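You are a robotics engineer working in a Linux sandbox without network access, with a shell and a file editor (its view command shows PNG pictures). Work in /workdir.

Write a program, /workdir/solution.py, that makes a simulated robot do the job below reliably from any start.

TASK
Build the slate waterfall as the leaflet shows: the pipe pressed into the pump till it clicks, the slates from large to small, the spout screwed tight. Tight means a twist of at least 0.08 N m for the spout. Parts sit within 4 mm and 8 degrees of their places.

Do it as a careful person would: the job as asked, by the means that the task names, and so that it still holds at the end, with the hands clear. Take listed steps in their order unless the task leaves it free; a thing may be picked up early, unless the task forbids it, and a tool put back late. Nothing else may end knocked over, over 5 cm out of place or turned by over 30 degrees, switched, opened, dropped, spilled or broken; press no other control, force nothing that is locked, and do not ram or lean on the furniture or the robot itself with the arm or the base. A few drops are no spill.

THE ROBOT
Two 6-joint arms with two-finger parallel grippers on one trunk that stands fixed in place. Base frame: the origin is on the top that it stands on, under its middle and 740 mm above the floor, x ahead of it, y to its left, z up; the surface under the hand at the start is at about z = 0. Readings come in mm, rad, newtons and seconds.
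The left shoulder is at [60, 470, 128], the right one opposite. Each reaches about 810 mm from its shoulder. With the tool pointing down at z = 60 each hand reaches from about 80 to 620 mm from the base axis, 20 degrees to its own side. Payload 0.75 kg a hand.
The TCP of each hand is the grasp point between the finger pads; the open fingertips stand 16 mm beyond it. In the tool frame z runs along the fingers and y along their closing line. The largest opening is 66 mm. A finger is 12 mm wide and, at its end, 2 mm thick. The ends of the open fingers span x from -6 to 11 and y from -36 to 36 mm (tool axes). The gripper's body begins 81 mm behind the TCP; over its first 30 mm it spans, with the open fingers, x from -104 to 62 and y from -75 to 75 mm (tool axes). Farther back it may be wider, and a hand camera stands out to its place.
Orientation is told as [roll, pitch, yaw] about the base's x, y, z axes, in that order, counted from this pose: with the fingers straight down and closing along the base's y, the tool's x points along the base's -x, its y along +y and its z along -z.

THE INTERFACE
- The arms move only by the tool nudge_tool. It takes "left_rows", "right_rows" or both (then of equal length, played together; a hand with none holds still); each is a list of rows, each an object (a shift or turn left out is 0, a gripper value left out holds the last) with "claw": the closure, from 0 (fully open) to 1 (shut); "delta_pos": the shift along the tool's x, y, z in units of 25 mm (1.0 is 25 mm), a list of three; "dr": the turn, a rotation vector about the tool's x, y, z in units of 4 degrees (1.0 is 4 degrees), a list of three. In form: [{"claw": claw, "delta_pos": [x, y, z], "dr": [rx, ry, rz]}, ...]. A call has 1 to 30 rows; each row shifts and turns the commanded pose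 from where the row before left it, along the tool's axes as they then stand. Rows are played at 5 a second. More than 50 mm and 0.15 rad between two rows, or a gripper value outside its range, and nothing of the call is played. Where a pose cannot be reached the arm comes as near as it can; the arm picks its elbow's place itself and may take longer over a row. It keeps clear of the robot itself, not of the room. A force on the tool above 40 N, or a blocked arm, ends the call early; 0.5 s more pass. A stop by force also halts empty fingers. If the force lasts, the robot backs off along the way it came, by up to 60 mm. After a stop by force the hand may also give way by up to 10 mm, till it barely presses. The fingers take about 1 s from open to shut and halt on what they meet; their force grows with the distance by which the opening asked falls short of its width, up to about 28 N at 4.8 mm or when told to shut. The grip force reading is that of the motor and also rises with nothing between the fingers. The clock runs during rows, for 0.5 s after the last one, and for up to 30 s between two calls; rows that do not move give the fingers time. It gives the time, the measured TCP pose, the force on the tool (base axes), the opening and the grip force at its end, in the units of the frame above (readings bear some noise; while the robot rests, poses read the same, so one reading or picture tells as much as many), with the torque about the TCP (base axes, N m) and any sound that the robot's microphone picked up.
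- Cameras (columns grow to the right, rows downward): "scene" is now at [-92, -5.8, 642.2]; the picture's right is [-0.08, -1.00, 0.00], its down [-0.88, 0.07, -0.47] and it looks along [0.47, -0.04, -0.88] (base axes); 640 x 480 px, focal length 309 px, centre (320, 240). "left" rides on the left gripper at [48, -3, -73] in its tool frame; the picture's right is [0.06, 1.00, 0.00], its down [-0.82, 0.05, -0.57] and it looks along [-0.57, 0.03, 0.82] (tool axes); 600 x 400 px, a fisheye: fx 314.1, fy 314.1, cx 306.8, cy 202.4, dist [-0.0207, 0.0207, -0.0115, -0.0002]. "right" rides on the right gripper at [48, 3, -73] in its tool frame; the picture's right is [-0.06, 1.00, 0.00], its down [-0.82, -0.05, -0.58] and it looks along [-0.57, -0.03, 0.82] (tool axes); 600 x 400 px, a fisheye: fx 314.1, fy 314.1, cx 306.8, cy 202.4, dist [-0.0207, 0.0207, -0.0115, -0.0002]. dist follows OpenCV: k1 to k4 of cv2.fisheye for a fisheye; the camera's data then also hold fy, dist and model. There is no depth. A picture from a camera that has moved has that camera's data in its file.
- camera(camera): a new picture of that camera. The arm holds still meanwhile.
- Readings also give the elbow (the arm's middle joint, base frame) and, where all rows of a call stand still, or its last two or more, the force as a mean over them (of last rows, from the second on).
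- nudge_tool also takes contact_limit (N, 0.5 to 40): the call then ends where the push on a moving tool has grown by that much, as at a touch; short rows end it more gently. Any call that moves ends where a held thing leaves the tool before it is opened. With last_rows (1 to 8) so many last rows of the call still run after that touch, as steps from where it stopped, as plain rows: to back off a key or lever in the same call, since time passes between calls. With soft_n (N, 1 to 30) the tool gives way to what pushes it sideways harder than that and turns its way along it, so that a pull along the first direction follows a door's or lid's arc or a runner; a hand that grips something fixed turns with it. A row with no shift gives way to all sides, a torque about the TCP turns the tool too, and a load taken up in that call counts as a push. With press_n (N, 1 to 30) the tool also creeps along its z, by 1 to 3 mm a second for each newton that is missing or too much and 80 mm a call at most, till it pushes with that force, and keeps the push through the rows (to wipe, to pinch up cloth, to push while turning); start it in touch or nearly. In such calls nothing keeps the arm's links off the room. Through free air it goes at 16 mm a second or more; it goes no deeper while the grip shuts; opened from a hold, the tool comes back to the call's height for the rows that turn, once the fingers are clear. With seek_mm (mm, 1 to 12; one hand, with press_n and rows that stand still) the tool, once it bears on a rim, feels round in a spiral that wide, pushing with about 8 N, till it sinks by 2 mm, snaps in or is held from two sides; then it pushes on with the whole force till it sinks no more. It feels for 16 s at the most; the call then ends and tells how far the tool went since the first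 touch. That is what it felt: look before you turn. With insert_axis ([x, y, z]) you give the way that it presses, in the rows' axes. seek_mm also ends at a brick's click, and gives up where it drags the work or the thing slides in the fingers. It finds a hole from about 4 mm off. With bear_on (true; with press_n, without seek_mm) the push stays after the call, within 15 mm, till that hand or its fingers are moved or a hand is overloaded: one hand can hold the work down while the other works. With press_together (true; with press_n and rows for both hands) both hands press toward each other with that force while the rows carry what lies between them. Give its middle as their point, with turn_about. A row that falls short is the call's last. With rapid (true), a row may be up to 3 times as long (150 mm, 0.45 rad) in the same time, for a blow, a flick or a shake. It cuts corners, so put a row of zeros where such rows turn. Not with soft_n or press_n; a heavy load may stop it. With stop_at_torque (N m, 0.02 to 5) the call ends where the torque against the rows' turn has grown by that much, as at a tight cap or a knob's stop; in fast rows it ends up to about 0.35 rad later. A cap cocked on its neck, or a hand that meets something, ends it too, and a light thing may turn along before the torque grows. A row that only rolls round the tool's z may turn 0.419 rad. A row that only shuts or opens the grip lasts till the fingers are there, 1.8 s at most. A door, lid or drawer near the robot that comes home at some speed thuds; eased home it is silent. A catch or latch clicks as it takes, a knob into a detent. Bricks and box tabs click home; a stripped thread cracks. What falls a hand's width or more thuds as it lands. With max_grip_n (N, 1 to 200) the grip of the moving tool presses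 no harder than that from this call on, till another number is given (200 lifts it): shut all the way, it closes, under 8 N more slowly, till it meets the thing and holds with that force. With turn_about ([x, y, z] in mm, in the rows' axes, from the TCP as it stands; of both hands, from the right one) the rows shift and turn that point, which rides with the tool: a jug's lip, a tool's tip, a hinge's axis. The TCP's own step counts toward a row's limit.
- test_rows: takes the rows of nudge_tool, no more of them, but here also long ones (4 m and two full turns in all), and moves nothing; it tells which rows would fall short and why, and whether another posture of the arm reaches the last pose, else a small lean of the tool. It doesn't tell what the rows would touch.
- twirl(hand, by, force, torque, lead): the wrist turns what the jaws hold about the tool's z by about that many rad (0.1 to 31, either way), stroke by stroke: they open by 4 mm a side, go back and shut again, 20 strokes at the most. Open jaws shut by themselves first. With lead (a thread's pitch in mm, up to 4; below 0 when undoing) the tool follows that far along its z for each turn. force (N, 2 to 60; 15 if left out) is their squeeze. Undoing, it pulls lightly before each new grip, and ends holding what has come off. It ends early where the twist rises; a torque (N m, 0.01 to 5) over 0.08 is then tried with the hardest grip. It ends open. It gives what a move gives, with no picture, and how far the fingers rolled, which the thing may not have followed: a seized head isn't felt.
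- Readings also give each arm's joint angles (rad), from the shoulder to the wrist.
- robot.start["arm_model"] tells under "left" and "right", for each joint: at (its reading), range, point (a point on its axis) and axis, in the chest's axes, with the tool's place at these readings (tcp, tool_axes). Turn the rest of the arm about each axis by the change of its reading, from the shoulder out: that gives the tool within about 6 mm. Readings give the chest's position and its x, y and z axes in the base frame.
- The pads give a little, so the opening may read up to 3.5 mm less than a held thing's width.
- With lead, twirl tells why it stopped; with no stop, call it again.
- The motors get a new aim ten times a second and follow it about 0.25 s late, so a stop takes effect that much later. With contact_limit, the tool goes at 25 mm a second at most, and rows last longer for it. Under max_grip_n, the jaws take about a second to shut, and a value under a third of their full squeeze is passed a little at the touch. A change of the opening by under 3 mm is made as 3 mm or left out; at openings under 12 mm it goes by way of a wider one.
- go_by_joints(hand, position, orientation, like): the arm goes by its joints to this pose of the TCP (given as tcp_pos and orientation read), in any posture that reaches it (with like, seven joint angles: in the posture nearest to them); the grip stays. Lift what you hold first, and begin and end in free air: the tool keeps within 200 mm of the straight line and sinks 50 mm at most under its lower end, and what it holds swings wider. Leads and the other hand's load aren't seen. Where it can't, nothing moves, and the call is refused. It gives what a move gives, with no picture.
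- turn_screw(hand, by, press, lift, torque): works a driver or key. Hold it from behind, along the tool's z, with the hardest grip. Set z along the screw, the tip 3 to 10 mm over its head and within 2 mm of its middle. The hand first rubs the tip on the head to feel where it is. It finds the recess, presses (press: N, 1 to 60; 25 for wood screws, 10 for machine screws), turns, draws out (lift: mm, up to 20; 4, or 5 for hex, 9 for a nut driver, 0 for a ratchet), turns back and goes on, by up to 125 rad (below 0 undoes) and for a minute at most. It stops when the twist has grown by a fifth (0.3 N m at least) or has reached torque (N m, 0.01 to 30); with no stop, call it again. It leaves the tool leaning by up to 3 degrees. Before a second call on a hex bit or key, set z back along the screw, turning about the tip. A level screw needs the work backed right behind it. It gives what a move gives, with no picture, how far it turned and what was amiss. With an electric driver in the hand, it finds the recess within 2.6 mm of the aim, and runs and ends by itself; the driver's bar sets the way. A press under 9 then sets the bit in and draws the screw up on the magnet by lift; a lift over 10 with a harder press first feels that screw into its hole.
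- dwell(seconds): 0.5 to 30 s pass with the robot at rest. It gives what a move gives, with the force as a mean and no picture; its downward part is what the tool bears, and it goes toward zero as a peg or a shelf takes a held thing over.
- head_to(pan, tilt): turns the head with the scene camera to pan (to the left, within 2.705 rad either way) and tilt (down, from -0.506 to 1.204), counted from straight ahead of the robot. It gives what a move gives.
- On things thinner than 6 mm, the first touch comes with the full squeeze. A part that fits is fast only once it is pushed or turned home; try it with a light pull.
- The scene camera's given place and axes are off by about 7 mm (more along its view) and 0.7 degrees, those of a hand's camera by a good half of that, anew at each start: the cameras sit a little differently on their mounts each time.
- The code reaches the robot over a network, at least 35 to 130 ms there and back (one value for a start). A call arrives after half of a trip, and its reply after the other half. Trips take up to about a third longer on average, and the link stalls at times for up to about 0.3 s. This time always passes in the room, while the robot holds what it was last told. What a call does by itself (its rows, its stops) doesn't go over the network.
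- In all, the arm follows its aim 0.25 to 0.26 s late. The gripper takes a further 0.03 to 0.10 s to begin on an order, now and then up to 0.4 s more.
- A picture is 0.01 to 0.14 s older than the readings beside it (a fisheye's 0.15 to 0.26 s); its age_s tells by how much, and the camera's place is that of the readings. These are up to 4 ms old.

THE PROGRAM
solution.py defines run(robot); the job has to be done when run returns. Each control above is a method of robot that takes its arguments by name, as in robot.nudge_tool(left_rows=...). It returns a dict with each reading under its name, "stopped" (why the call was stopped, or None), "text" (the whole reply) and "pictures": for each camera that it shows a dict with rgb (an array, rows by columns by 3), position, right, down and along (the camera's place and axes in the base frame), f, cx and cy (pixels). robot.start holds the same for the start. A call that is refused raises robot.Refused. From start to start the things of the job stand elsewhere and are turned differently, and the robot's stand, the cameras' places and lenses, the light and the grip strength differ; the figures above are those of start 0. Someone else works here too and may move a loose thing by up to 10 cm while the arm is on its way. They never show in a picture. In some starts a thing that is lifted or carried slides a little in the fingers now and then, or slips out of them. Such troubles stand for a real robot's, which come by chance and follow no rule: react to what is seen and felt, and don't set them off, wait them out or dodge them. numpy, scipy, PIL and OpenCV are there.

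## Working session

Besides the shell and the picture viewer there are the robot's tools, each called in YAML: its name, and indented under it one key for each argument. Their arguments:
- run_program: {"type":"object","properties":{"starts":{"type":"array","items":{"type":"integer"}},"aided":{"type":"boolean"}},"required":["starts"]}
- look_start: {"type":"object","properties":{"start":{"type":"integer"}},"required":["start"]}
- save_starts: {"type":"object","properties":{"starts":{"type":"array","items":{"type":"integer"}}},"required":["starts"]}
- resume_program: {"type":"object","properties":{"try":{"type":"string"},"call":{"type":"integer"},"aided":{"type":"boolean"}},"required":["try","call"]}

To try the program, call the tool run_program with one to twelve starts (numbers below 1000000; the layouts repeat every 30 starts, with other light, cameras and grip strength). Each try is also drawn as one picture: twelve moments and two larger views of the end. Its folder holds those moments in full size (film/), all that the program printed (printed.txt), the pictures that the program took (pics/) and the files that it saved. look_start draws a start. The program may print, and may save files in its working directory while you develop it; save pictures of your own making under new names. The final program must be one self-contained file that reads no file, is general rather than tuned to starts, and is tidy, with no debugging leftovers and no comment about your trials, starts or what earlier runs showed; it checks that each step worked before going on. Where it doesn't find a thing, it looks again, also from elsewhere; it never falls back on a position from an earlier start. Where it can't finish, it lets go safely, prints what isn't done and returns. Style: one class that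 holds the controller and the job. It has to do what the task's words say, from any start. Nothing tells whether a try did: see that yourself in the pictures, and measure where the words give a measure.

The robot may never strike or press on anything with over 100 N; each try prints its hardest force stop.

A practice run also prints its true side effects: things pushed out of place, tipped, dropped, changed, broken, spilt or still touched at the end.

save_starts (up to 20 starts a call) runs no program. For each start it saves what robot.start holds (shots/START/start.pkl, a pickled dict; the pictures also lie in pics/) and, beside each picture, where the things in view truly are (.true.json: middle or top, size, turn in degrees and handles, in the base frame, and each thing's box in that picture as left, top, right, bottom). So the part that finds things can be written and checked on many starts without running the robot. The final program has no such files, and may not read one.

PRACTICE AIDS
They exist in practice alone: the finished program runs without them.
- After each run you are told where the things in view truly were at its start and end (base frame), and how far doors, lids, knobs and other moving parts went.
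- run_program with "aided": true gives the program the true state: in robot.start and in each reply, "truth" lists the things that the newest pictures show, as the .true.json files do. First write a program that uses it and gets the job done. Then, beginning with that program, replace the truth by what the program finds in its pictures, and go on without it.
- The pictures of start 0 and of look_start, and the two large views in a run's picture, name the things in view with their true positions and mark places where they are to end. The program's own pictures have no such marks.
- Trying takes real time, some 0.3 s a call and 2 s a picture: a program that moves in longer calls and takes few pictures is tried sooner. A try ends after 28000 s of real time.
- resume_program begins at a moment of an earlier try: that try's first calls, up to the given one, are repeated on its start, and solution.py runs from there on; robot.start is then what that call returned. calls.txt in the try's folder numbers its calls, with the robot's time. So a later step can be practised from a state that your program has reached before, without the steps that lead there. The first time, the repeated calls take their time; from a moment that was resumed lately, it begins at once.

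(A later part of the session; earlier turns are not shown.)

```bash
cd /workdir; sed -n 800,1150p src/g_job.py
```

```text
            result = fit([view], shape, thing.pose, spread, (6, 4, 3, 2, 2), self.screens(thing) + held)
            if len(result.matches[0].agree) > 60 and result.support < 0.15 and thing is self.basin:
                self.lose_basin("the basin has been moved")
            if len(result.matches[0].agree) > 25 and result.support > 0.55 and thing is guide:
                guide.pose = result.pose

    def steer_held(self, hand, pose, held_up=math.inf):
        held = self.arms[hand].held
        return self.steer(hand, pose @ inverse(held.pose), held.pose[:3, 3], held_up)

    def lower(self, hand, course, heights):
        """Lowers the held part through these heights along `course`, which gives its pose at each.
        Tells whether it has come to bear on something."""
        arm, least = self.arms[hand], math.inf
        for height in heights:
            least = min(least + 0.5, arm.force[2])
            behind = self.steer_held(hand, course(height))[2]
            if behind > (2.2 if arm.force[2] > least + 5 else 3.6):
                return True
        return False

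    def enter(self, hand, course, step):
        """Taps the held part lightly on its guide's opening, a little aside each time, till it sinks in."""
        ledge = step.entry
        for offset in TAP_OFFSETS @ turn(2, yaw_of(self.tool(hand))).T:
            for rise in (5, 2):
                self.steer_held(hand, shifted(course(ledge + rise), offset))
            for depth, needed in ((2, 0.8), (4.5, 2.2), (7, 3.5)):
                self.steer_held(hand, shifted(course(ledge - depth), offset), held_up=1.2)
                height = self.held_pose(hand)[2, 3]
                if height < max(ledge - 3.5, step.rest + 1.5):
                    return True
                if height > ledge - needed:
                    break
            ledge = np.clip(height, step.entry - 2.5, step.entry + 2.5)
        return False

    def insert(self, hand, step, goal):
        """Takes the held part from just over its guide down till it bears on its seat. Tells whether it got there."""
        def course(height):
            pose = shifted(goal, (height - goal[2, 3]) * UP)
            return self.on_pipe(pose) if step.guide == "pipe" else pose

        if self.lower(hand, course, step.entry + np.array([24, 18, 13, 9, 6])) or not self.enter(hand, course, step):
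            return False
        heights = np.r_[np.arange(step.entry - 12, step.rest + 3, -5), step.rest + np.array([1, -2, -5, -8, -11])]
        borne = self.lower(hand, course, heights[heights < self.held_pose(hand)[2, 3]])
        if step.kind == "deck" and not self.seated(hand, step):
            borne = self.ease_in(hand, step, nearest_stance("deck", self.basin.pose @ step.place, goal))
        if not self.seated(hand, step):
            self.check_hold(hand, free=False)
        return borne and self.seated(hand, step) or step.kind == "pipe" and self.clicked

    def seated(self, hand, step):
        pose = self.held_pose(hand)
        return step.place[2, 3] - 3 < pose[2, 3] < step.rest + 2.5 and tilt_of(pose) < 0.06

    def ease_in(self, hand, step, goal):
        """Lifts the deck off the basin's rim and lowers it again, a little aside and turned each time, till it is in."""
        for count, offset in enumerate(TAP_OFFSETS[:12]):
            pose = goal @ upright(*offset[:2], -goal[2, 3], 0.004 * math.sqrt(count) * math.sin(1.7 * count))
            self.steer_held(hand, shifted(pose, (step.rest + 19) * UP))
            if count % 4 == 0:
                self.check_hold(hand)
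            if self.lower(hand, lambda height: shifted(pose, height * UP), step.rest + np.array([15, 12, 9, 6, 3, 0, -3, -6])) \
                    and self.seated(hand, step):
                return True
        return False

    def place(self, hand, step):
        """Sets the held part in its place and lets go of it."""
        arm, top = self.arms[hand], self.hover_height(step)
        goal = self.best_place(hand, step, arm.held.grip)[1]
        view = self.carry(hand, shifted(goal, (top - goal[2, 3]) * UP))
        for attempt in range(3):
            if self.held_pose(hand)[2, 3] > step.entry + 45 or attempt:
                self.slide(hand, shifted(goal, (step.entry + 30 - goal[2, 3]) * UP) @ inverse(arm.held.pose))
                view = self.check_hold(hand)
            if arm.held.askew:
                raise RuntimeError(f"the {step.kind} lies askew in the fingers")
            self.check_guide(hand, view, self.part(step.guide))
            goal = nearest_stance(step.kind, self.goal(step), goal)
            if self.insert(hand, step, goal):
                self.built.append(Record(kind=step.kind, pose=goal, step=step))
                self.sort_hints()
                self.let_go(hand, self.built[-1], top)
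                return
            self.rise(hand, step.entry + 30 - self.held_pose(hand)[2, 3])
            self.begin_steering(hand)
        raise RuntimeError(f"the {step.kind} doesn't go into its place")

    def put_down(self, hand, pose):
        """Sets the held part on the table, or the pipe into its stand, where it becomes a loose thing."""
        def course(height):
            return shifted(pose, height * UP)

        held = self.arms[hand].held
        self.carry(hand, course(TRAVEL_HEIGHT))
        self.slide(hand, course(60 if held.kind == "pipe" else 30) @ inverse(held.pose))
        if held.kind != "pipe":
            self.lower(hand, course, [20, 12, 6, 2, -1, -4, -7])
        elif self.insert(hand, INTO_STAND, pose):
            self.stands = []
        else:
            raise RuntimeError("the pipe doesn't go back into its stand")
        there = self.held_pose(hand)
        if there[2, 3] > 12:
            raise RuntimeError(f"something is in the way of the {held.kind}")
        self.hints.append(Record(kind=held.kind, pose=upright(*there[:2, 3], 5 * (held.kind == "pipe"), yaw_of(there)), score=2.0))
        self.sort_hints()
        self.let_go(hand, self.hints[-1], TRAVEL_HEIGHT)

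    def set_aside(self, hand):
        """Frees a hand of what it holds."""
        held = self.arms[hand].held
        if held.kind == "pipe":
            return self.put_down(hand, self.stands[0].pose)
        options = [self.best_pick(hand, there, held.grip) for spot in self.free_spots(held) for there in spot]
        cost, pose = min(options, key=lambda option: option[0] + self.random.uniform(), default=(math.inf, None))
        if cost == math.inf:
            raise RuntimeError(f"there is no room to put the {held.kind} down")
        self.put_down(hand, pose)

    # ------------------------------------------------------------ the pipe's click and the spout's thread

    def press_home(self, pipe):
        """Takes the pipe by its stud, so that the fingertips bear on its shoulder, and pushes, harder each time,
        till it clicks."""
        top = pipe.pose[2, 3] + 60
        plan = self.plan_regrip(pipe, "stud", top)
        hand, arm = plan.hand, self.arms[plan.hand]
        self.approach(pipe, plan, top)
        self.shut(hand, plan.grip, "pipe")
        start = self.tool(hand)
        for force in PUSHES:
            rest = self.joints_for(hand, shifted(start, (self.tool(hand) - start)[2, 3] * UP))
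            if not self.clicked and rest is not None:
                give = force * thrust(hand, rest, PAD)
                firm = rest + lead(hand, rest, way_of(give)) + give
                self.play(hand, [*np.linspace(arm.aim, firm, 6)[1:], firm, firm])
        self.play(hand, list(np.linspace(arm.aim, arm.q + lead(hand, arm.q), 4)[1:]))
        self.set_opening(hand, plan.grip.width + 16)
        self.rise(hand, 60)

    def plan_stroke(self, hand, axis):
        """The cost and the tool poses, a step apart, of a stroke that turns the spout in, with the fingers
        as upright as the arm's reach allows while its elbow stays bent."""
        outward = math.atan2(*(axis - SHOULDER[hand][:2])[::-1])
        boxes, balls = self.obstacles(*self.built), hand_balls(41)
        for bend, lean, steps in itertools.product((0.75, 0.55, 0.35), STROKE_LEANS, (10, 8, 6, 5, 4)):
            height = PIPE_SHOULDER + 3.3 + 5 * math.cos(lean) + 6 * math.sin(lean)
            poses = [make_pose((*axis, height), tool_axes(outward - k * STROKE_STEP, lean))
                     @ upright(-5 * math.sin(lean), 0, -11) for k in range(-steps, steps + 1)]
            path = [self.joints_for(hand, shifted(pose, rise * UP)) for pose in poses for rise in (0, 8)]
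            if all(q is not None and q[2] > bend for q in path) and self.clearance(hand, path, boxes, balls).min() > 8:
                return 10 * (lean + 1 - bend), poses
        return math.inf, None

    def swing(self, hand, poses):
        """Takes the open fingers round the spout through these poses, a little raised."""
        self.sweep(hand, [self.joints_for(hand, shifted(pose, 4 * UP)) for pose in poses], 1.2)

    def stroke(self, hand, poses, grip=None, friction=0.0):
        """Steps through the poses with open fingers, or with the spout in the grip till it resists.
        Gives the twist at each step."""
        held_up = -math.inf if grip else math.inf
        for rise in (2, 0):
            self.steer(hand, shifted(poses[0], rise * UP), PAD, held_up)
        if grip:
            self.shut(hand, grip, "spout")
        twists = []
        for pose in poses[1:]:
            miss = self.steer(hand, pose, PAD, held_up)
            twists.append(self.arms[hand].twist - friction)
            if grip and (resists(twists) or norm(miss[:2]) > 2.5):
                break
        if grip:
            self.set_opening(hand, grip.width + 16)
        return twists

    def tighten(self, spout):
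        """Screws the spout down stroke by stroke, which also sets the pipe upright. The wrist's own friction is
        felt first, with open fingers. The spout is tight when a fresh grip meets the full twist at once."""
        top = spout.pose[2, 3] + 52
        costs = {hand: self.plan_stroke(hand, self.basin.pose[:2, 3])[0] for hand in HANDS}
        plan = self.plan_regrip(spout, "spout", top, place=lambda hand, grip: (costs[hand], None))
        hand, grip = plan.hand, plan.grip
        entry = self.approach(spout, plan, top) @ grip.pose
        aside = spout.pose[:2, 3] - self.basin.pose[:2, 3]
        poses = self.plan_stroke(hand, self.basin.pose[:2, 3] + aside / max(1, norm(aside)))[1]
        if poses is None:
            raise RuntimeError("the spout is too far away to be turned")
        middle = len(poses) // 2
        self.slide(hand, shifted(poses[middle], 4 * UP), 0.4)
        self.swing(hand, poses[middle::-1])
        twists = self.stroke(hand, poses)
        friction, self.tight = np.median(twists), False
        for _ in range(math.ceil(MOST_TURN / STROKE_STEP / len(twists))):
            self.swing(hand, poses[len(twists)::-1])
            self.rezero(hand)
            twists = self.stroke(hand, poses, grip, friction)
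            if len(twists) <= 5 and resists(twists):
                self.tight = True
                break
        self.swing(hand, [poses[k] for k in np.linspace(len(twists), middle, len(poses)).round().astype(int)])
        self.slide(hand, shifted(entry, 4 * UP), 0.4)
        self.rise(hand, 50)

    # ------------------------------------------------------------ the steps

    def fetch(self, step):
        """Takes the step's part in a hand that can place it, by way of a spot on the table if need be."""
        for _ in range(5):
            thing = self.find(step.kind)
            plan = self.plan_direct(thing, step)
            direct = plan is not None and plan.cost < 7
            if not direct:
                relay = self.plan_relay(thing, step)
                direct = plan is not None and (relay is None or plan.cost < relay.cost + 2)
                plan = plan if direct else relay
            plan = plan or step.kind in SLATES and self.plan_drag(thing)
            if not plan:
                raise RuntimeError(f"no hand can take the {step.kind} to its place")
            if direct and self.sighted_by != plan.hand:
                self.inspect(plan.hand)
            if thing.view.hand != plan.hand and not self.confirm(plan.hand, thing):
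                continue
            plan.start = nearest_stance(thing.kind, thing.pose, plan.start)
            if not plan.grip.width:
                self.drag(thing, plan)
                continue
            self.pick(thing, plan)
            if direct:
                return plan.hand
            self.put_down(plan.hand, plan.end)
        raise RuntimeError(f"the {step.kind} can't be brought to a hand")

    def review(self):
        """Inspects the part that was built in last, twice if need be. Tells what is amiss with it, or None."""
        thing = self.built[-1]
        for _ in range(2):
            self.inspect(self.sighted_by or self.nearer_hand(self.basin.pose[:3, 3]))
            miss = inverse(nearest_stance(thing.kind, self.goal(thing.step), thing.pose)) @ thing.pose
            proud = thing.step.rest - thing.step.place[2, 3] if thing.kind == "spout" and not self.tight else 0
            turned = abs(yaw_of(miss)) > 0.085 and not SHAPES[thing.kind].round
            aside = norm(miss[:2, 3]) > (6 if thing.step.guide == "pipe" else 3.5)
            if thing.seen and not aside and not turned and miss[2, 3] < proud + 3:
                return None
        return "sits off its place" if thing.seen else "isn't seen in its place"

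    def complete(self, step):
        """Does what is left to do of a step."""
        if self.built[-1].step is not step:
            self.place(self.fetch(step), step)
        thing, fault = self.built[-1], self.review()
        if fault and thing.seen and step.kind not in ("pipe", "spout"):
            top = self.hover_height(step)
            plan = self.plan_regrip(thing, step.kind, max(top, thing.pose[2, 3] + 52),
                                    place=lambda hand, grip: self.best_place(hand, step, grip))
            self.pick(thing, plan, top)
            self.place(plan.hand, step)
            fault = self.review()
        if step.kind == "pipe" and not self.clicked:
            self.press_home(thing)
            if not self.clicked:
                raise RuntimeError("the pipe hasn't clicked")
            fault = self.review()
        if step.kind == "spout" and not self.tight:
            self.tighten(thing)
            if not self.tight:
                raise RuntimeError("the spout isn't tight")
            fault = self.review()
        if fault:
            self.remarks.append(f"the {step.kind} {fault}")

    def retreat(self, hand):
        """Draws a hand up till it is in free air; toward its shoulder too, where it can't go straight up."""
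        arm = self.arms[hand]
        for _ in range(9):
            if self.clearance(hand, arm.q, self.screens() + SHOULDER_GUARDS, self.balls(hand), CLUTTER_HEIGHT)[0] < 12:
                q = self.joints_for(hand, shifted(self.tool(hand), 30 * UP))
                self.sweep(hand, [arm.q - (0, 0.06, 0, 0, 0, 0) if q is None else q], 0.7)
        arm.aim = arm.q
        self.rezero(hand)

    def recover(self):
        """Brings the hands up into free air and frees them. A part that has left the fingers is looked for below them."""
        self.refuted = []
        for hand, arm in self.arms.items():
            if arm.held and arm.opening < arm.held.width - 5:
                self.hints.append(Record(kind=arm.held.kind, pose=upright(*self.held_pose(hand)[:2, 3]), score=3.0))
                self.sort_hints()
                arm.held = None
            if not arm.parked:
                if arm.held is None:
                    self.set_opening(hand, arm.opening + 12)
                self.retreat(hand)
        if self.basin_lost:
            self.survey()
        for hand, arm in self.arms.items():
            if arm.held:
                self.set_aside(hand)
                self.sighted_by = None

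    def persist(self, action, *arguments):
        """Does something, and after trouble tries again, a few times."""
        self.setbacks = []
        for attempt in range(ATTEMPTS):
            try:
                if attempt:
                    self.recover()
                return action(*arguments)
            except RuntimeError:
                self.setbacks.append(self.plan)
                if attempt == ATTEMPTS - 1:
                    raise

    def begin(self):
        if self.basin_lost:
            self.survey()
        self.inspect(self.nearer_hand(self.basin.pose[:3, 3]))

    def withdraw(self):
        for hand in HANDS:
            self.park(hand)

    def build(self):
        """Does the leaflet's steps in their order, takes the hands clear and tells what isn't done."""
        left = list(STEPS)
        try:
            self.persist(self.begin)
            while left:
                self.persist(self.complete, left[0])
                left.pop(0)
        except RuntimeError as trouble:
            self.remarks.append(f"{trouble}; not done: {', '.join(step.kind for step in left)}")
        try:
            self.basin_lost = False
            if left:
                self.persist(self.recover)
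            self.persist(self.withdraw)
        except RuntimeError as trouble:
            self.remarks.append(f"the hands aren't clear: {trouble}")
        print("\n".join(self.remarks) or "The waterfall is built.")


def run(robot):
    Builder(robot).build()
```

resume_program:
  try: "053_start165"
  call: 183
  aided: true

```text
start 165: the program ran to its end; ended at 352 s after 73 calls; force stops 0; side effects: fall pipe is still touched; picture: runs/054_start165/film.png
truly, at the start (base frame, mm): waterfall basin middle [385.0, 252.0, 28.0], turned -89.0 degrees; cordless pump middle [267.0, 507.0, 17.0], turned 106.0 degrees; filter jacket middle [175.0, 720.0, 13.0], turned 107.0 degrees; basin deck middle [411.0, 511.0, 11.0], turned -96.0 degrees; largest slate middle [225.0, 219.0, 5.0], turned -89.0 degrees; spacer middle [259.0, 31.0, 7.0], turned 41.0 degrees; large slate middle [122.0, 318.0, 5.0], turned -123.0 degrees; spacer middle [74.0, 170.0, 7.0], turned 28.0 degrees; middle slate middle [386.0, 12.0, 5.0], turned 132.0 degrees; spacer middle [567.0, -171.0, 7.0], turned -160.0 degrees; small slate middle [391.0, -146.0, 5.0], turned -105.0 degrees; spacer middle [93.0, 31.0, 7.0], turned -85.0 degrees; smallest slate middle [559.0, -73.0, 5.0], turned -154.0 degrees; plant cup middle [198.0, 46.0, 33.0], turned -124.0 degrees; plant cup middle [243.0, -113.0, 33.0], turned 144.0 degrees; riser pipe middle [228.0, 593.0, 84.0], turned -87.0 degrees
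truly, at the end (base frame, mm): waterfall basin middle [385.0, 252.0, 28.0], turned -89.0 degrees; cordless pump middle [385.0, 252.0, 23.0], turned 91.0 degrees; filter jacket middle [386.0, 251.0, 25.0], turned -89.0 degrees; basin deck middle [411.0, 511.0, 11.0], turned -96.0 degrees; largest slate middle [225.0, 219.0, 5.0], turned -89.0 degrees; spacer middle [259.0, 31.0, 7.0], turned 41.0 degrees; large slate middle [122.0, 318.0, 5.0], turned -123.0 degrees; spacer middle [74.0, 170.0, 7.0], turned 28.0 degrees; middle slate middle [386.0, 12.0, 5.0], turned 132.0 degrees; spacer middle [567.0, -171.0, 7.0], turned -160.0 degrees; small slate middle [391.0, -146.0, 5.0], turned -105.0 degrees; spacer middle [93.0, 31.0, 7.0], turned -85.0 degrees; smallest slate middle [559.0, -73.0, 5.0], turned -154.0 degrees; plant cup middle [198.0, 46.0, 33.0], turned -124.0 degrees; plant cup middle [243.0, -113.0, 33.0], turned 144.0 degrees; riser pipe middle [386.0, 253.0, 119.0], turned 68.0 degrees
46 #11 foot (385.5 255.3 45.4 y61.8 t0.2) pump (384.8 255.5 6.2 y-88.4 t0.8) -> (384.5 256.4 6.2 y-88.4 t0.8) 0.62 F [ 0.   0.6 -0.9] [('cordless pump', [385.0, 252.0, 23.0], [6.0, 40.0]), ('riser pipe', [387.0, 253.0, 124.0], [45.0, 203.0])]
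46 #13 foot (384.6 254.4 45.0 y61.5 t0.4) pump (384.8 255.5 6.2 y-88.4 t0.8) -> (384.6 256.0 6.4 y-88.5 t0.8) 0.70 F [-0.8 -0.5 -2.9] [('cordless pump', [385.0, 252.0, 23.0], [6.0, 40.0]), ('riser pipe', [386.0, 253.0, 124.0], [45.0, 203.0])]
43 #15 foot (385.9 254.7 42.6 y61.7 t0.1) pump (384.8 255.5 6.2 y-88.4 t0.8) -> (384.6 255.9 6.4 y-88.6 t0.8) 0.75 F [0.6 0.  1.4] [('cordless pump', [385.0, 252.0, 23.0], [6.0, 40.0]), ('riser pipe', [387.0, 253.0, 122.0], [43.0, 200.0])]
39 #17 foot (385.3 255.6 39.5 y61.4 t0.5) pump (384.8 255.5 6.2 y-88.4 t0.8) -> (384.6 256.0 6.4 y-88.5 t0.8) 0.73 F [ 2.3 -2.   2.9] [('cordless pump', [385.0, 252.0, 23.0], [6.0, 40.0]), ('riser pipe', [386.0, 253.0, 119.0], [40.0, 197.0])]
SystemError('done')
rec 1 tests 19 END t=352 cpu=2 pics=10
```

```bash
cd /workdir/dev; cat ov.py | head -40; python3 ov.py 054_start165 15 17; cat ../runs/054_start165/log.txt | tail -20
```

```text
from lib import *
def load(run):
    return pickle.load(open(glob.glob(f'/workdir/runs/{run}*/fits.pkl')[0],'rb'))
def mkview(I,v):
    idx,hand,pose,lens,uv,agree,free=v; rgb=blur(cv2.imdecode(I[idx],1).astype(np.float32),0.7)
    return Record(lens=lens,pose=pose,rgb=rgb,tones=tones(rgb),free=np.unpackbits(free).reshape(rgb.shape[:2]).astype(np.float32),hand=hand,fields={})
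def tile(I,f,v,size=420,full=False,pose=None):
    V=mkview(I,v); sh=SHAPES[f['kind']]; pose=f['pose'] if pose is None else pose; e=visible_edges(V,sh,pose).uv
    e=e[(e[:,0]>0)&(e[:,0]<600)&(e[:,1]>0)&(e[:,1]<400)]
    c,r=((300,200),300) if full or not len(e) else ((e.max(0)+e.min(0))/2,max(np.ptp(e,axis=0).max()/2+15,40))
    sc=size/2/r; im=cv2.resize(np.uint8(255*np.clip(V.rgb[:,:,::-1]/255,0,1)**.75*(0.7+0.3*V.free[...,None])),None,fx=sc,fy=sc,interpolation=cv2.INTER_CUBIC)
    P=lambda p:(int(((p[0]+.5)*sc-.5)*16),int(((p[1]+.5)*sc-.5)*16))
    for p in e: cv2.circle(im,P(p),14,(0,0,255),-1,cv2.LINE_AA,4)
    for p,a in zip(v[4],v[5]):
        if a>.3: cv2.circle(im,P(p),12,(0,255,0),-1,cv2.LINE_AA,4)
    im=cv2.copyMakeBorder(im,size,size,size,size,cv2.BORDER_CONSTANT); im=cv2.getRectSubPix(im,(size,size),(float(c[0]*sc+size),float(c[1]*sc+size)))
    im=np.ascontiguousarray(im[::-1,::-1]) if V.lens.dist is not None else im
    cv2.putText(im,f"{f['n']} {f['who']} {f['kind']} {f['support']:.2f}",(4,14),0,.45,(0,255,255)); return im
if __name__=='__main__':
    ims=[]
    for a in sys.argv[1:]:
        if '_' in a: F,I=load(a); continue
        n=int(a.rstrip('f')); f=F[n]; f['n']=n
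        ims+=[tile(I,f,v,full=a.endswith('f')) for v in f['views']]
    mont(ims,min(len(ims),4 if len(ims)>6 else 3),'/workdir/view/a.png')
 288 pick pipe left lean 41 w 12 cost 5.6 from (225.4 595.0 5.0 y-15.0 t0.0) to (385.2 256.2 27.2 y61.6 t0.0)
 288 TROUBLE in pick the left arm finds no way to the pipe
 288 recover 
 292 install ======== pipe
 298 confirm -> True left pipe (224.9 595.9 5.0 y0.0 t0.0) 1.86 #3 true riser pipe [228.0, 593.0, 84.0] y-87
 298 pick pipe left lean 41 w 12 cost 5.4 from (224.9 595.9 5.0 y-90.0 t0.0) to (385.2 256.2 27.2 y61.6 t0.0)
 309 fit#4 approach pipe sup 0.84 seen 0.94 n86 moved [ 1.   0.1 -1.1] [0.2 0.1 0. ]
 318 steps 82:0.9,0.6,0.6|2 72:-0.5,0.0,-0.5|2 64:-1.0,-0.9,-1.1|1 57:-0.1,-0.6,-0.5|2 51:-0.1,0.7,0.4|2 46:1.1,0.2,-0.0|3 42:0.3,1.1,-0.4|2
 323 check_hold -> #5 sup 0.90 moved [0.  0.3 1.1] [-0.1  0.   0. ] at (226.5 598.0 101.0 y-90.1 t0.7) w10.7
 323 pick -> width 10.7
 323 place left
 336 check_hold -> #6 sup 0.78 moved [-0. -0. -0.] [ 0. -0. -0.] at (384.9 254.7 99.3 y61.4 t0.1) w10.7
 339 check_hold -> #7 sup 0.76 moved [ 0.  0. -0.] [ 0.  0. -0.] at (384.6 254.7 68.3 y61.4 t0.4) w10.7
 339 fit#8 check_guide basin sup 0.97 seen 0.43 n94 moved [ 0.   0.8 -0.2] [ 0.  0. -0.]
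 339 fit#9 check_guide pump sup 0.56 seen 0.44 n43 moved [ 1.  -0.1 -0.1] [ 0.  0. -0.]
 343 lower -> 64:-0.1,-1.6,-0.4|1 58:-0.0,-2.0,-0.2|0 53:0.2,0.4,-0.8|1 49:-0.9,0.2,-1.5|0 46:0.5,0.1,0.1|0
 345 check_hold -> #10 sup 0.81 moved [ 0.  0. -0.] [ 0.  0. -0.] at (385.5 255.3 45.4 y61.8 t0.2) w10.7
 347 check_hold -> #12 sup 0.78 moved [-0.  0. -0.] [ 0.  0. -0.] at (384.6 254.4 45.0 y61.5 t0.4) w10.7
 349 check_hold -> #14 sup 0.81 moved [-0.  0. -0.] [ 0. -0.  0.] at (385.9 254.7 42.6 y61.7 t0.1) w10.7
 352 check_hold -> #16 sup 0.77 moved [ 0.  0. -0.] [ 0. -0.  0.] at (385.3 255.6 39.5 y61.4 t0.5) w10.7
```

```bash
cd /workdir; cat src/c_parts.py
```

```text
# ---------------------------------------------------------------- the kit
# A part's frame has its origin under its middle and x along its length.

def level(outline, z):
    return np.c_[outline, np.broadcast_to(z, len(outline))]


def make_shape(size, colour, patch, edges, profile=(), middle=None, tint=None, matt=True, shade=(-2, 2), details=(),
               leafy=False, rough=0.0):
    """`colour` is the part's redness and blueness beside the table's, and `shade` the range of its brightness.
    `patch` holds points of that colour; the fringe round the part holds points that lack it.
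    `details` are edges that show only from close by."""
    outline = circle(size[0] + 16, count=12) if profile else loop(rectangle(size[0] + 14, size[1] + 14), 0)[::4, :2]
    return Record(size=size, colours=np.float32(colour).reshape(-1, 2), shade=shade, patch=patch, edges=np.vstack(edges),
                  fringe=level(outline, patch[:, 2].mean()), profile=profile, round=bool(profile), matt=matt,
                  middle=size[2] if middle is None else middle, tint=None if tint is None else np.array(tint),
                  details=details, leafy=leafy, rough=rough)


def frame_points(length, width, z):
    return loop(rectangle(length, width), z)[::3, :3]


def make_slate(length, width, colour):
    patch = level(np.vstack([oval(length * share, width * share)[::6] for share in (0.5, 0.8)]), 10)
    return make_shape((length, width, 10), colour, patch,
                      [loop(oval(length - 1.5, width - 1), 9.5, rough=0.8), hole(circle(13.6), 9.3)], shade=(-1.1, 0.6))


def make_pipe(lowest, middle, foot=(), rough=0.0):
    """The pipe as it shows above the height `lowest`."""
    joints = np.linspace(lowest, 146, 5)
    return make_shape((12, 12, 158), (0.23, -0.53), level(np.zeros((12, 2)), np.linspace(65, 150, 12)),
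                      [loop(circle(6.6), 157.8, rough=0.4), *foot], middle=middle, matt=False, rough=rough,
                      profile=[(5.85, low, 5.85, high) for low, high in zip(joints, joints[1:])] + [(3.8, 149, 3.8, 157)])


def make_spacer(*bore):
    patch = np.vstack([level(circle(19, count=8), z) for z in (8, 14)])
    return make_shape((24, 24, 14), [(0.36, -0.22), (0.24, -0.45)], patch,
                      [loop(circle(23.8), 14), *bore, loop(circle(24), 0, -1, rough=0.7)], [(12, 0, 12, 14)])


def make_leaflet():
    """Its origin is the middle of the sheet's foot; the sheet leans back toward x."""
    edges = loop(rectangle(303, 426) + (151.5, 0), 0, rough=2.5)
    edges[:, :12] = (edges[:, :12].reshape(-1, 4, 3) @ LEAFLET_TILT.T * [[1], [1], [1], [0]]).reshape(-1, 12)
    patch, fringe = ((frame_points(303 + extra, 426 + extra, 0) + (151.5, 0, 0)) @ LEAFLET_TILT.T for extra in (-14, 40))
    shape = make_shape((100, 100, 263), (-0.18, 0.23), patch, [edges], middle=0, shade=(0.25, 2))
    shape.fringe = fringe
    return shape


LEAFLET_TILT = turn(1, math.radians(-60))
LEAFLET_CORNERS = np.array([(x, y, z) for x, z in ((8, 15), (152, 263), (152, 0)) for y in (-215, 215)])
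SLATES = ("largest slate", "large slate", "middle slate", "small slate", "smallest slate")
SLATE_COLOURS = ((-0.26, 0.32), (-0.14, 0.34), (-0.28, 0.22), (-0.2, 0.26), (-0.24, 0.32))
CUP_HOLES = ((78, 46), (-78, -46))
DECK_DOTS = [(x, y) for x in range(-90, 91, 20) for y in range(-60, 61, 20)
             if norm(np.array([(0, 0), *CUP_HOLES]) - (x, y)).min() > 25]
SHAPES = {
    "leaflet": make_leaflet(),
    "basin": make_shape((220, 160, 56), (-0.7, 0.28), frame_points(205, 145, 50),
                        [box_edges(220, 160, 56), hole(rectangle(210, 150), 56)], tint=(-1, 0.6, 0.4)),
    "pump": make_shape((40, 32, 34), (-0.18, 0.23), frame_points(30, 22, 34),
                       [box_edges(40, 32, 34), hole(circle(13), 34)], shade=(-1.6, 0.3)),
    "jacket": make_shape((58, 50, 26), (-0.76, 0.6), frame_points(50, 42, 26),
                         [box_edges(58, 50, 26), hole(rectangle(42, 34), 26)]),
    "pipe": make_pipe(30, 150),
    "held pipe": make_pipe(3, 43, [loop(circle(11.7), 2, -1)], rough=0.5),
    "built pipe": make_pipe(18, 0),
    "stand": make_shape((44, 44, 30), (-0.16, 0.14), frame_points(32, 32, 30), [box_edges(44, 44, 30)], matt=False),
    "deck": make_shape((208, 148, 21), (-0.16, 0.14), np.vstack([frame_points(90, 70, 6), frame_points(192, 132, 6)]),
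                       [loop(rectangle(208, 148), 6), loop(circle(27.2), 21.2), hole(circle(13.3), 21.4),
                        *(hole(circle(35, centre), 6) for centre in CUP_HOLES)], middle=6, shade=(-0.4, 0.9),
                       details=[hole(circle(4, dot), 6)[::3] for dot in DECK_DOTS]),
    "cup": make_shape((38, 38, 66), (-0.58, -0.8), level(np.vstack([circle(10, count=6), circle(22, count=12)]), 52),
                      [loop(circle(38), 38), hole(circle(34.5), 38), loop(circle(28), 0, -1, rough=0.5)],
                      [(14, 0, 17, 25), (19, 29, 19, 37)], middle=37, matt=False, leafy=True),
    "spacer": make_spacer(hole(circle(14.4), 14)),
    "held spacer": make_spacer(),
    "spout": make_shape((25, 25, 29), (0.14, -0.55), level(circle(16, count=12), 13),
                        [loop(circle(14), 29), hole(circle(7.5), 29), loop(circle(25), 11.5, rough=0.4),
                         loop(circle(25), 0, -1, rough=0.7)], [(12.5, 0, 12.5, 11.5)], middle=20, matt=False),
    **{name: make_slate(124 - 18 * rank, 56 - 4 * rank, SLATE_COLOURS[rank]) for rank, name in enumerate(SLATES)},
}


KIT = {"pump": 1, "jacket": 1, "pipe": 1, "deck": 1, "cup": 2, "spacer": 4, "spout": 1,
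       **{name: 1 for name in SLATES}}


def make_step(kind, z, entry, guide, xy=(0, 0), yaw=0, proud=0.0):
    """A part's place in the basin's frame, the height at which it meets its guide, and that guide.
    The hand lowers it to `rest`; it sinks, or is pressed or screwed down, for the last `proud` mm."""
    return Record(kind=kind, place=upright(*xy, z, math.radians(yaw)), entry=entry, guide=guide, rest=z + proud)


PIPE_FOOT = 26
PIPE_SHOULDER = PIPE_FOOT + 148
PIPE_TOP = PIPE_FOOT + 158
STEPS = [make_step("pump", 6, 12, "basin"), make_step("jacket", 12, 40, "pump"),
         make_step("pipe", PIPE_FOOT, 40, "pump", proud=1.2), make_step("deck", 46, PIPE_SHOULDER, "pipe"),
         *(make_step("cup", 23, 52, "deck", xy, proud=10) for xy in CUP_HOLES),
         *(step for rank, yaw in enumerate((0, 60, 120, 20)) for step in (
             make_step(SLATES[rank], 67 + 24 * rank, PIPE_SHOULDER, "pipe", yaw=yaw),
             make_step("spacer", 77 + 24 * rank, PIPE_SHOULDER, "pipe"))),
         make_step(SLATES[4], 163, PIPE_SHOULDER, "pipe", yaw=90), make_step("spout", 173, PIPE_TOP, "pipe", proud=7)]
INTO_STAND = make_step("pipe", 5, 30, "stand")


def make_hold(tip, depth, ways, squeeze=200, leans=(24, 30, 38, 18, 10, 0, 46, -12, -24)):
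    """How a part is gripped: the fingertips' height above its foot, how far up the pads it is held, the force,
    and the hand's leans. Each of the `ways` is the hand's heading (degrees from the part's length), the width
    between the fingers, and perhaps the x and y at which they grip, if not at the part's middle."""
    return Record(tip=tip, depth=depth, ways=ways, squeeze=squeeze, leans=leans)


HOLDS = {"pump": make_hold(14, 9, [(0, 32), (90, 40)]), "jacket": make_hold(7, 9, [(0, 50)], squeeze=9),
         "pipe": make_hold(31, 12, [(0, 12)], leans=(41,)),
         "stud": make_hold(150.5, 4, [(0, 8)], leans=(0, 10, 18, 26, 34, -12)),
         "deck": make_hold(9, 6, [(heading, 28) for heading in range(0, 180, 15)], leans=(41,)),
         "cup": make_hold(22, 10.5, [(0, 38)], squeeze=15), "spacer": make_hold(2.5, 6, [(0, 24)]),
         "spout": make_hold(1.5, 5, [(0, 25)]),
         **{name: make_hold(1.5, 4.5, [(0, SHAPES[name].size[1])]) for name in SLATES}}
# Holds that only do for moving a part out of a tight spot: the jacket by a wall, a slate askew or by its hole.
ASKEW = ([(12, 60)], [(20, 59)], [(30, 59)], [(25, 52), (45, 58)], [(35, 46), (65, 51), (90, 52)])
MAKESHIFTS = {"jacket": make_hold(11, 9, [(0, 8, 0, 21), (0, 8, 0, -21), (90, 8, 25, 0), (90, 8, -25, 0)], squeeze=9),
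              **{name: make_hold(1.5, 4.5, [(side * heading, width) for heading, width in ways for side in (1, -1)])
                 for name, ways in zip(SLATES, ASKEW)}}
HOOK = make_hold(6.3, 6, [(heading, 0) for heading in range(0, 180, 15)], leans=(38, 30, 46))


def make_grip(hold, lean, heading, width, x=0, y=0):
    """One way to hold a part; its pose is the tool's in the part's frame."""
    slant = math.radians(lean)
    axes = tool_axes(math.radians(heading), slant)
    height = hold.tip + hold.depth * math.cos(slant) + max(5.5 * math.sin(slant), -3.5 * math.sin(slant))
    return Record(pose=make_pose((x, y, height) - axes @ (2.5, 0, 16 - hold.depth), axes), lean=lean,
                  squeeze=hold.squeeze, width=width, cost=abs(lean - hold.leans[0]) / 40 + math.hypot(x, y) / 25)


def stances(kind, pose):
    """The poses in which a part looks the same."""
    count = 24 if SHAPES[kind].round else 2
    return [pose @ upright(0, 0, 0, 2 * math.pi * k / count) for k in range(count)]


def nearest_stance(kind, pose, like):
    return min(stances(kind, pose), key=lambda stance: abs(wrap(yaw_of(stance) - yaw_of(like))))
```

View /workdir/view/a.png

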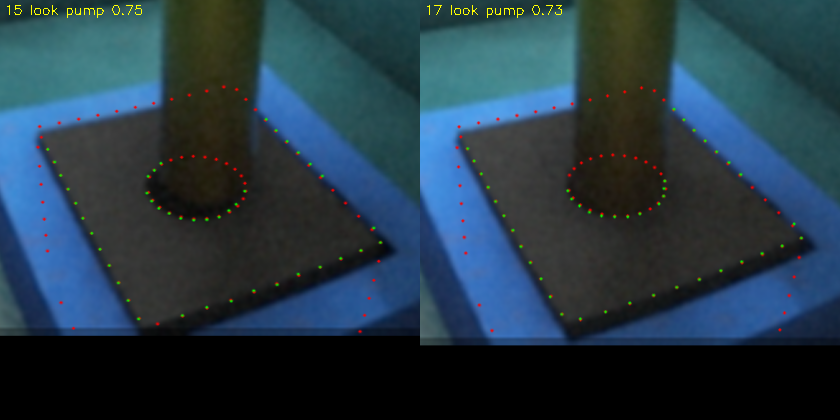

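```bash
cd /workdir; grep -n "pipe" runs/053_start165/log.txt | head -20; sed -n '/place left/,$p' runs/053_start165/log.txt | awk '$1>=330 && $1<420' | cut -c1-1200; cat dev/hook.py
```

```text
1:  16 survey -> leaflets [array([523.2, 260.9]), array([ 521. , -585.9]), array([ 336.4, 1205.9])] middle(387,8)0.97 largest(218,218)0.96 small(392,-151)0.95 large(117,315)0.94 deck(402,509)0.94 smallest(561,-77)0.92 pipe(220,583)0.88 pump(265,504)0.88 spout(305,-210)0.88 spacer(68,168)0.87 spacer(564,-173)0.78 spacer(87,30)0.76 spacer(256,29)0.73 cup(244,-118)0.54 cup(196,44)0.51
31: 197 survey -> leaflets [array([523.2, 260.9]), array([ 521. , -585.9]), array([ 336.4, 1205.9])] deck(408,515)1.96 pipe(226,596)1.77 middle(387,8)0.97 largest(218,218)0.96 small(392,-151)0.95 large(117,315)0.94 smallest(561,-77)0.92 spout(303,-207)0.89 spacer(68,168)0.88 spacer(87,30)0.78 spacer(564,-173)0.78 spacer(258,27)0.75 cup(244,-118)0.54 cup(196,44)0.51
51: 280 install ======== pipe
52: 289 confirm -> True left pipe (225.6 594.6 5.0 y0.0 t0.0) 1.86 #74 true riser pipe [228.0, 593.0, 84.0] y-87
53: 289 pick pipe left lean 41 w 12 cost 5.5 from (225.6 594.6 5.0 y-15.0 t0.0) to (385.2 256.2 27.2 y61.6 t0.0)
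54: 289 TROUBLE in pick the left arm finds no way to the pipe
56: 292 install ======== pipe
57: 298 confirm -> True left pipe (224.9 596.0 5.0 y0.0 t0.0) 1.92 #76 true riser pipe [228.0, 593.0, 84.0] y-87
58: 298 pick pipe left lean 41 w 12 cost 5.5 from (224.9 596.0 5.0 y120.0 t0.0) to (385.2 256.2 27.2 y61.6 t0.0)
59: 310 fit#77 approach pipe sup 0.92 seen 0.96 n90 moved [-0.2 -0.1 -0.4] [0.  0.2 0. ]
89: 423 TROUBLE in place the pipe doesn't go into its place
92: 426 TROUBLE in put_down the left arm finds no way with the pipe
95: 426 TROUBLE in put_down the left arm finds no way with the pipe
98: 427 TROUBLE in put_down the left arm finds no way with the pipe
101: 428 TROUBLE in put_down the left arm finds no way with the pipe
104: 429 TROUBLE in put_down the left arm finds no way with the pipe
107: 431 TROUBLE in put_down the left arm finds no way with the pipe
 332 check_hold -> #79 sup 0.90 moved [-0. -0. -0.] [-0.  0.  0.] at (382.9 255.4 99.4 y61.5 t0.4) w10.5
 335 check_hold -> #80 sup 0.90 moved [-0.  0.  0.] [0. 0. 0.] at (384.6 254.1 68.5 y61.5 t0.6) w10.5
 335 fit#81 check_guide basin sup 0.98 seen 0.44 n95 moved [-0.   1.  -0.2] [ 0.   0.  -0.1]
 335 fit#82 check_guide pump sup 0.73 seen 0.39 n38 moved [ 1.2  0.  -0. ] [-0.  -0.   0.1]
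 339 lower -> 64:0.1,-1.4,-0.9|1 58:-0.1,-1.9,-1.0|1 53:0.3,0.4,-0.7|2 49:0.2,1.4,-1.6|2 46:0.8,0.2,0.8|1
 379 enter -> True after 51 steps: 43:0.3,-1.0,-0.5|-2 40:-0.4,-0.3,1.0|2 36:1.1,0.5,1.4|6 43:-0.9,-1.1,1.0|-3 40:-0.2,-0.2,-0.3|2 36:0.4,1.4,2.0|5 43:1.1,-0.7,-0.3|-3 40:1.4,-1.6,2.1|-0 36:1.5,0.3,1.6|6 43:-0.8,0.3,-0.6|-2 40:-0.6,-1.0,-1.9|1 36:0.8,1.6,0.6|5 33:2.0,3.3,2.0|6 31:3.2,3.1,3.3|8
 383 lower -> 28:2.7,2.5,2.7|6 25:2.0,0.2,0.7|4 22:-0.2,-0.3,-2.0|2 19:-0.4,0.9,-0.5|2 16:-0.2,1.0,-0.5|2
 384 check_hold -> ASKEW #87 sup 0.90 moved [0. 0. 0.] [0. 0. 0.] at (384.9 256.2 15.2 y61.7 t0.3) w10.7
 384 insert -> False rel (0.9 1.0 -10.8 y0.0 t0.3)
 390 check_hold -> #110 sup 0.70 moved [ 0.  -2.8  2.1] [-3.6 -0.   0. ] at (387.1 253.1 71.0 y61.8 t3.5) w10.7
 390 fit#111 check_guide basin sup 0.98 seen 0.44 n96 moved [-0.1  0.8 -0.1] [ 0.  0. -0.]
 390 fit#112 check_guide pump sup 0.78 seen 0.40 n39 moved [-0.4 -0.4 -0.2] [ 0.  -0.  -0.1]
 394 lower -> 64:-0.1,-0.6,-0.3|-1 58:-0.1,-1.0,0.4|2 53:-0.3,-0.6,0.1|2 49:-0.6,-0.6,-0.7|2 46:-0.5,0.7,0.2|2
 397 enter -> True after 4 steps: 45:0.2,0.1,0.3|0 42:0.7,-0.8,0.3|1 38:-1.3,0.5,-0.2|2 36:-1.6,-0.5,-1.3|1
 401 lower -> 28:-1.3,-0.5,-0.8|2 25:-1.9,0.1,-0.2|1 22:-0.1,-0.2,0.7|1 19:0.5,-1.0,0.2|1 16:-0.1,-0.1,0.5|2
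 402 check_hold -> #117 sup 0.70 moved [0. 0. 0.] [0. 0. 0.] at (384.6 255.6 16.0 y61.5 t0.1) w10.7
 402 insert -> False rel (0.0 0.4 -10.0 y-0.0 t0.1)
 408 check_hold -> #122 sup 0.70 moved [0.  0.2 1.3] [ 0.1 -0.   0. ] at (384.7 254.5 69.4 y61.6 t0.2) w10.7
 408 fit#123 check_guide basin sup 0.98 seen 0.42 n91 moved [-0.   0.8 -0.1] [ 0.  0. -0.]
 408 fit#124 check_guide pump sup 0.81 seen 0.43 n42 moved [-0.2 -0.  -0.2] [-0.  -0.  -0.1]
 412 lower -> 64:-0.2,-1.4,0.9|2 58:-0.8,-0.8,0.1|1 53:0.2,-0.4,0.4|1 49:-0.2,-0.0,-0.3|1 46:0.5,-0.6,0.1|-1
 415 enter -> True after 4 steps: 45:0.4,-0.4,0.3|-1 42:0.2,-0.3,-0.8|2 38:-0.5,0.1,-0.4|1 36:-0.2,0.5,-0.4|-1
 419 lower -> 28:-1.0,0.9,-0.9|1 25:-0.2,0.1,-1.0|0 22:0.0,-0.6,-0.4|0 19:0.3,-0.9,0.3|1 16:1.0,0.5,-1.2|1


# ======== development hook (not part of the solution)
import pickle, traceback, time, functools
np.set_printoptions(precision=1, suppress=True, linewidth=200)
LOG = Record(steps=[], fits=[], views=[], job=None, t=0, truth={}, depth=0, pics=0, calls=0, images={})
def pp(P): return "(%.1f %.1f %.1f y%.1f t%.1f)" % (*P[:3, 3], math.degrees(yaw_of(P)), math.degrees(tilt_of(P)))
LINES = []
def say(*a): LINES.append(" ".join(map(str, ("%4.0f" % LOG.t, *a))))
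class Spy:
    def __init__(s, r): s.r = r; s.start = r.start; s.Refused = r.Refused
    def __getattr__(s, n):
        def f(**k):
            LOG.calls += 1
            try: r = getattr(s.r, n)(**k)
            except s.r.Refused as e: say("REFUSED", n, e); raise
            LOG.t = r.get("time_s", LOG.t)
            if n == "camera": LOG.pics += 1; LOG.last = r["pictures"][k["camera"]]; LOG.truth = r.get("truth", [])
            extra = [l for l in r["text"].splitlines() if l and not l.startswith(("time_s", "left_", "right_", "chest", "head pan", "Picture", "picture", "left joints", "right joints", "stopped in"))]
            if n == "test_rows": LOG.tests = getattr(LOG, "tests", 0) + 1; LOG.calls -= 0
            elif r.get("stopped") or "press_n" in k or any(w in r["text"] for w in ("heard", "short")): say("REPLY", n, r.get("stopped"), extra)
            return r
        return f
_mv = make_view
def make_view(p):
    v = _mv(p); v.index = LOG.pics; LOG.images[v.index] = cv2.imencode('.jpg', np.asarray(p['rgb']), [1, 97, cv2.IMWRITE_JPEG_SAMPLING_FACTOR, cv2.IMWRITE_JPEG_SAMPLING_FACTOR_444])[1]; return v
_fit = fit
NAMES = {id(s): k for k, s in SHAPES.items()}
def fit(views, shape, pose, *a, **k):
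    r = _fit(views, shape, pose, *a, **k)
    import sys
    who = sys._getframe(1).f_code.co_name
    if who not in ("detect", "stand_support") and (who != "sight_basin" or r.support > 0.75):
        LOG.fits.append(dict(who=who, kind=NAMES.get(id(shape), "?"), t=LOG.t, pose=r.pose, start=pose, support=r.support, seen=r.seen, tools={h: LOG.job.tool(h) for h in HANDS}, args=(a, k),
                             views=[(v.index, v.hand, v.pose.copy(), v.lens, m.uv.astype(np.float32), m.agree.astype(np.float16), np.packbits(v.free > 0.5)) for v, m in zip(views, r.matches)]))
        if who in ("approach", "check_guide") or who in VERBOSE:
            d = inverse(pose) @ r.pose
            say("fit#%d" % (len(LOG.fits) - 1), who, NAMES.get(id(shape)), "sup %.2f seen %.2f n%d" % (r.support, r.seen, len(r.matches[-1].agree)), "moved", d[:3, 3], np.degrees(to_rotvec(d[:3, :3])),
                *(["rel", pp(inverse(LOG.job.basin.pose) @ r.pose)] if who == "measure" else []))
    return r
VERBOSE = ()
def trace(name, before=None, after=None):
    f = getattr(Builder, name)
    def g(self, *a, **k):
        LOG.job = self
        if before: say(name, before(self, *a, **k))
        LOG.depth += 1
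        try: r = f(self, *a, **k)
        except RuntimeError as e:
            if not getattr(e, "told", 0): e.told = 1; say("TROUBLE in", name, e)
            raise
        finally: LOG.depth -= 1
        if after: say(name, "->", after(self, r, *a, **k))
        return r
    setattr(Builder, name, g)
def tr(thing):
    T = [t for t in LOG.truth if norm(thing.pose[:2, 3] - t["centre"][:2]) < 20]
    return "".join(" true %s %s y%.0f" % (t["name"], t["centre"], t["yaw"]) for t in T[:1])
def flush_later(s, r, *a): return flush(s, None)
def plan_text(s, p, *a, **k): return p and "%s lean %d w %d cost %.1f from %s to %s" % (p.hand, p.grip.lean, p.grip.width, p.cost, pp(p.start), p.end is not None and pp(p.end))
trace("survey", None, lambda s, r: "leaflets " + str([l.pose[:2, 3] for l in s.leaflets]) + " " + " ".join("%s(%.0f,%.0f)%.2f" % (t.kind.split()[0], *t.pose[:2, 3], t.score) for t in s.loose))
trace("confirm", None, lambda s, r, h, t: "%s %s %s %s %.2f #%d" % (r, h, t.kind, pp(t.pose), t.score, len(LOG.fits) - 1) + tr(t))
trace("inspect", None, lambda s, r, h: h + " basin " + pp(s.basin.pose) + tr(s.basin))
def checkpoint(s, name):
    d = {k: v for k, v in s.__dict__.items() if k not in ("robot", "overview")}
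    class P(pickle.Pickler):
        def persistent_id(_, o):
            if isinstance(o, Record) and hasattr(o, "tones"): return "view"
            if isinstance(o, Record) and hasattr(o, "entry"): return "step%d" % [id(x) for x in STEPS].index(id(o))
    with open("ck_%s_%d.pkl" % (name, LOG.calls), "wb") as f: P(f).dump(d)
def restore(robot, blob):
    import io, base64, zlib
    class U(pickle.Unpickler):
        def persistent_load(_, p): return None if p == "view" else STEPS[int(p[4:])]
    s = Builder.__new__(Builder); s.__dict__.update(U(io.BytesIO(zlib.decompress(base64.b64decode(blob)))).load()); s.robot = robot; s.overview = None; LOG.job = s
    return s
_comp = Builder.complete
def complete(s, st):
    if LOG.t > TMAX: raise SystemError("too long")
    if not s.setbacks: checkpoint(s, "%02d" % [id(x) for x in STEPS].index(id(st)))
    say("install ======== " + st.kind); return _comp(s, st)
Builder.complete = complete
TMAX = 4500
_tight = Builder.tighten
def tighten(s, t):
    checkpoint(s, "tight"); return _tight(s, t)
Builder.tighten = tighten
_rec = Builder.recover
def recover(s):
    LOG.rec = getattr(LOG, "rec", 0) + 1
    if LOG.rec > MAXREC: raise SystemError("too many recoveries")
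    return _rec(s)
MAXREC = 8
Builder.recover = recover
trace("plan_direct", None, None) ; trace("plan_relay", None, plan_text)
trace("pick", lambda s, t, p, *a: t.kind + " " + plan_text(s, p), lambda s, r, t, p, *a: "width %.1f" % s.arms[p.hand].opening)
trace("measure", None, lambda s, r, v, t: "%s seen %s #%d sup %.2f rel %s" % (t.kind, t.seen, len(LOG.fits) - 1, max(f["support"] for f in LOG.fits[-19 if t.kind == "pipe" else -2 if t.kind == "spout" else -1:]), pp(inverse(s.basin.pose) @ t.pose)))
trace("drag", lambda s, t, p: t.kind + " " + plan_text(s, p), flush_later); trace("complete"); trace("begin"); trace("plan_regrip", None, plan_text); trace("review", None, lambda s, r: r and "FAULT " + r); trace("tighten", None, lambda s, r, t: s.tight)
trace("press_home", None, lambda s, r, h: s.clicked); trace("put_down", lambda s, h, p: pp(p)); trace("place", lambda s, h, st: h); trace("recover", lambda s: ""); trace("fetch")
_steer = Builder.steer
STEPLOG = []
def steer(s, h, pose, point=(0, 0, 0), *aa, **k):
    a = s.arms[h]; rec = dict(t=LOG.t, hand=h, aim0=a.aim.copy(), q0=a.q.copy(), wanted=s.joints_for(h, pose), held=a.held and a.held.kind, trim=a.trim.copy())
    r = _steer(s, h, pose, point, *aa, **k); rec.update(aim=a.aim.copy(), q=a.q.copy(), miss=r, force=a.force); LOG.steps.append(rec); STEPLOG.append("%.0f:%.1f,%.1f,%.1f|%.0f" % (apply(pose, point)[2], *r, s.arms[h].force[2])); return r
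Builder.steer = steer
def flush(s, r, *a, **k):
    t = " ".join(STEPLOG if len(STEPLOG) < 14 else STEPLOG[2:9] + [".."] + STEPLOG[-5:]); STEPLOG.clear(); return ("CONTACT " if r else "") + t
trace("lower", None, flush); trace("ease_in", None, lambda s, r, h, *a: str(r) + pp(s.held_pose(h)))
trace("stroke", None, lambda s, r, *a: STEPLOG.clear() or " ".join("%.0f" % (100 * x) for x in r))
def _enter_text(s, r, *a):
    t = "%s after %d steps: " % (r, len(STEPLOG)) + " ".join(STEPLOG[-14:]); STEPLOG.clear(); return t
trace("enter", None, _enter_text)
trace("insert", None, lambda s, r, h, st, g: "%s rel %s" % (r, pp(inverse(g) @ s.held_pose(h))))
def _hold_text(s, r, h, *a, **k):
    d = inverse(LOG.before) @ s.arms[h].held.pose
    return ("ASKEW " if s.arms[h].held.askew else "") + "#%d sup %.2f moved %s %s at %s w%.1f" % (len(LOG.fits) - 1, s.arms[h].held.support or 0, d[:3, 3], np.degrees(to_rotvec(d[:3, :3])), pp(s.held_pose(h)), s.arms[h].opening)
_ch = Builder.check_hold
def check_hold(s, h, *a, **k):
    LOG.before = s.arms[h].held.pose; return _ch(s, h, *a, **k)
Builder.check_hold = check_hold
trace("check_hold", None, _hold_text)
_so = Builder.set_opening
def set_opening(s, h, w, **k):
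    if STEPLOG: say("steps", flush(s, None))
    return _so(s, h, w, **k)
Builder.set_opening = set_opening
_adjust = adjust
def adjust(S, c):
    r = _adjust(S, c); LOG.rms = r; return r
_cal = Builder.calibrate
def calibrate(s, h):
    had = bool(s.arms[h].sightings); _cal(s, h)
    if not had: say("calibrated", h, np.round(LOG.rms, 2).tolist(), np.degrees(s.arms[h].calibration[:6]), s.arms[h].calibration[6:9])
Builder.calibrate = calibrate
_run = run
def run(robot):
    t0 = time.process_time()
    try: _run(Spy(robot))
    except Exception as e: print(repr(e) if isinstance(e, (RuntimeError, SystemError)) else traceback.format_exc()[-700:])
    pickle.dump((LOG.fits, LOG.images), open("fits.pkl", "wb")); pickle.dump(LOG.steps, open("steps.pkl", "wb")); open("log.txt", "w").write("\n".join(LINES) + "\n"); print("rec", getattr(LOG, "rec", 0), "tests", getattr(LOG, "tests", 0), "END t=%.0f cpu=%.0f pics=%d" % (LOG.t, time.process_time() - t0, LOG.pics))
```

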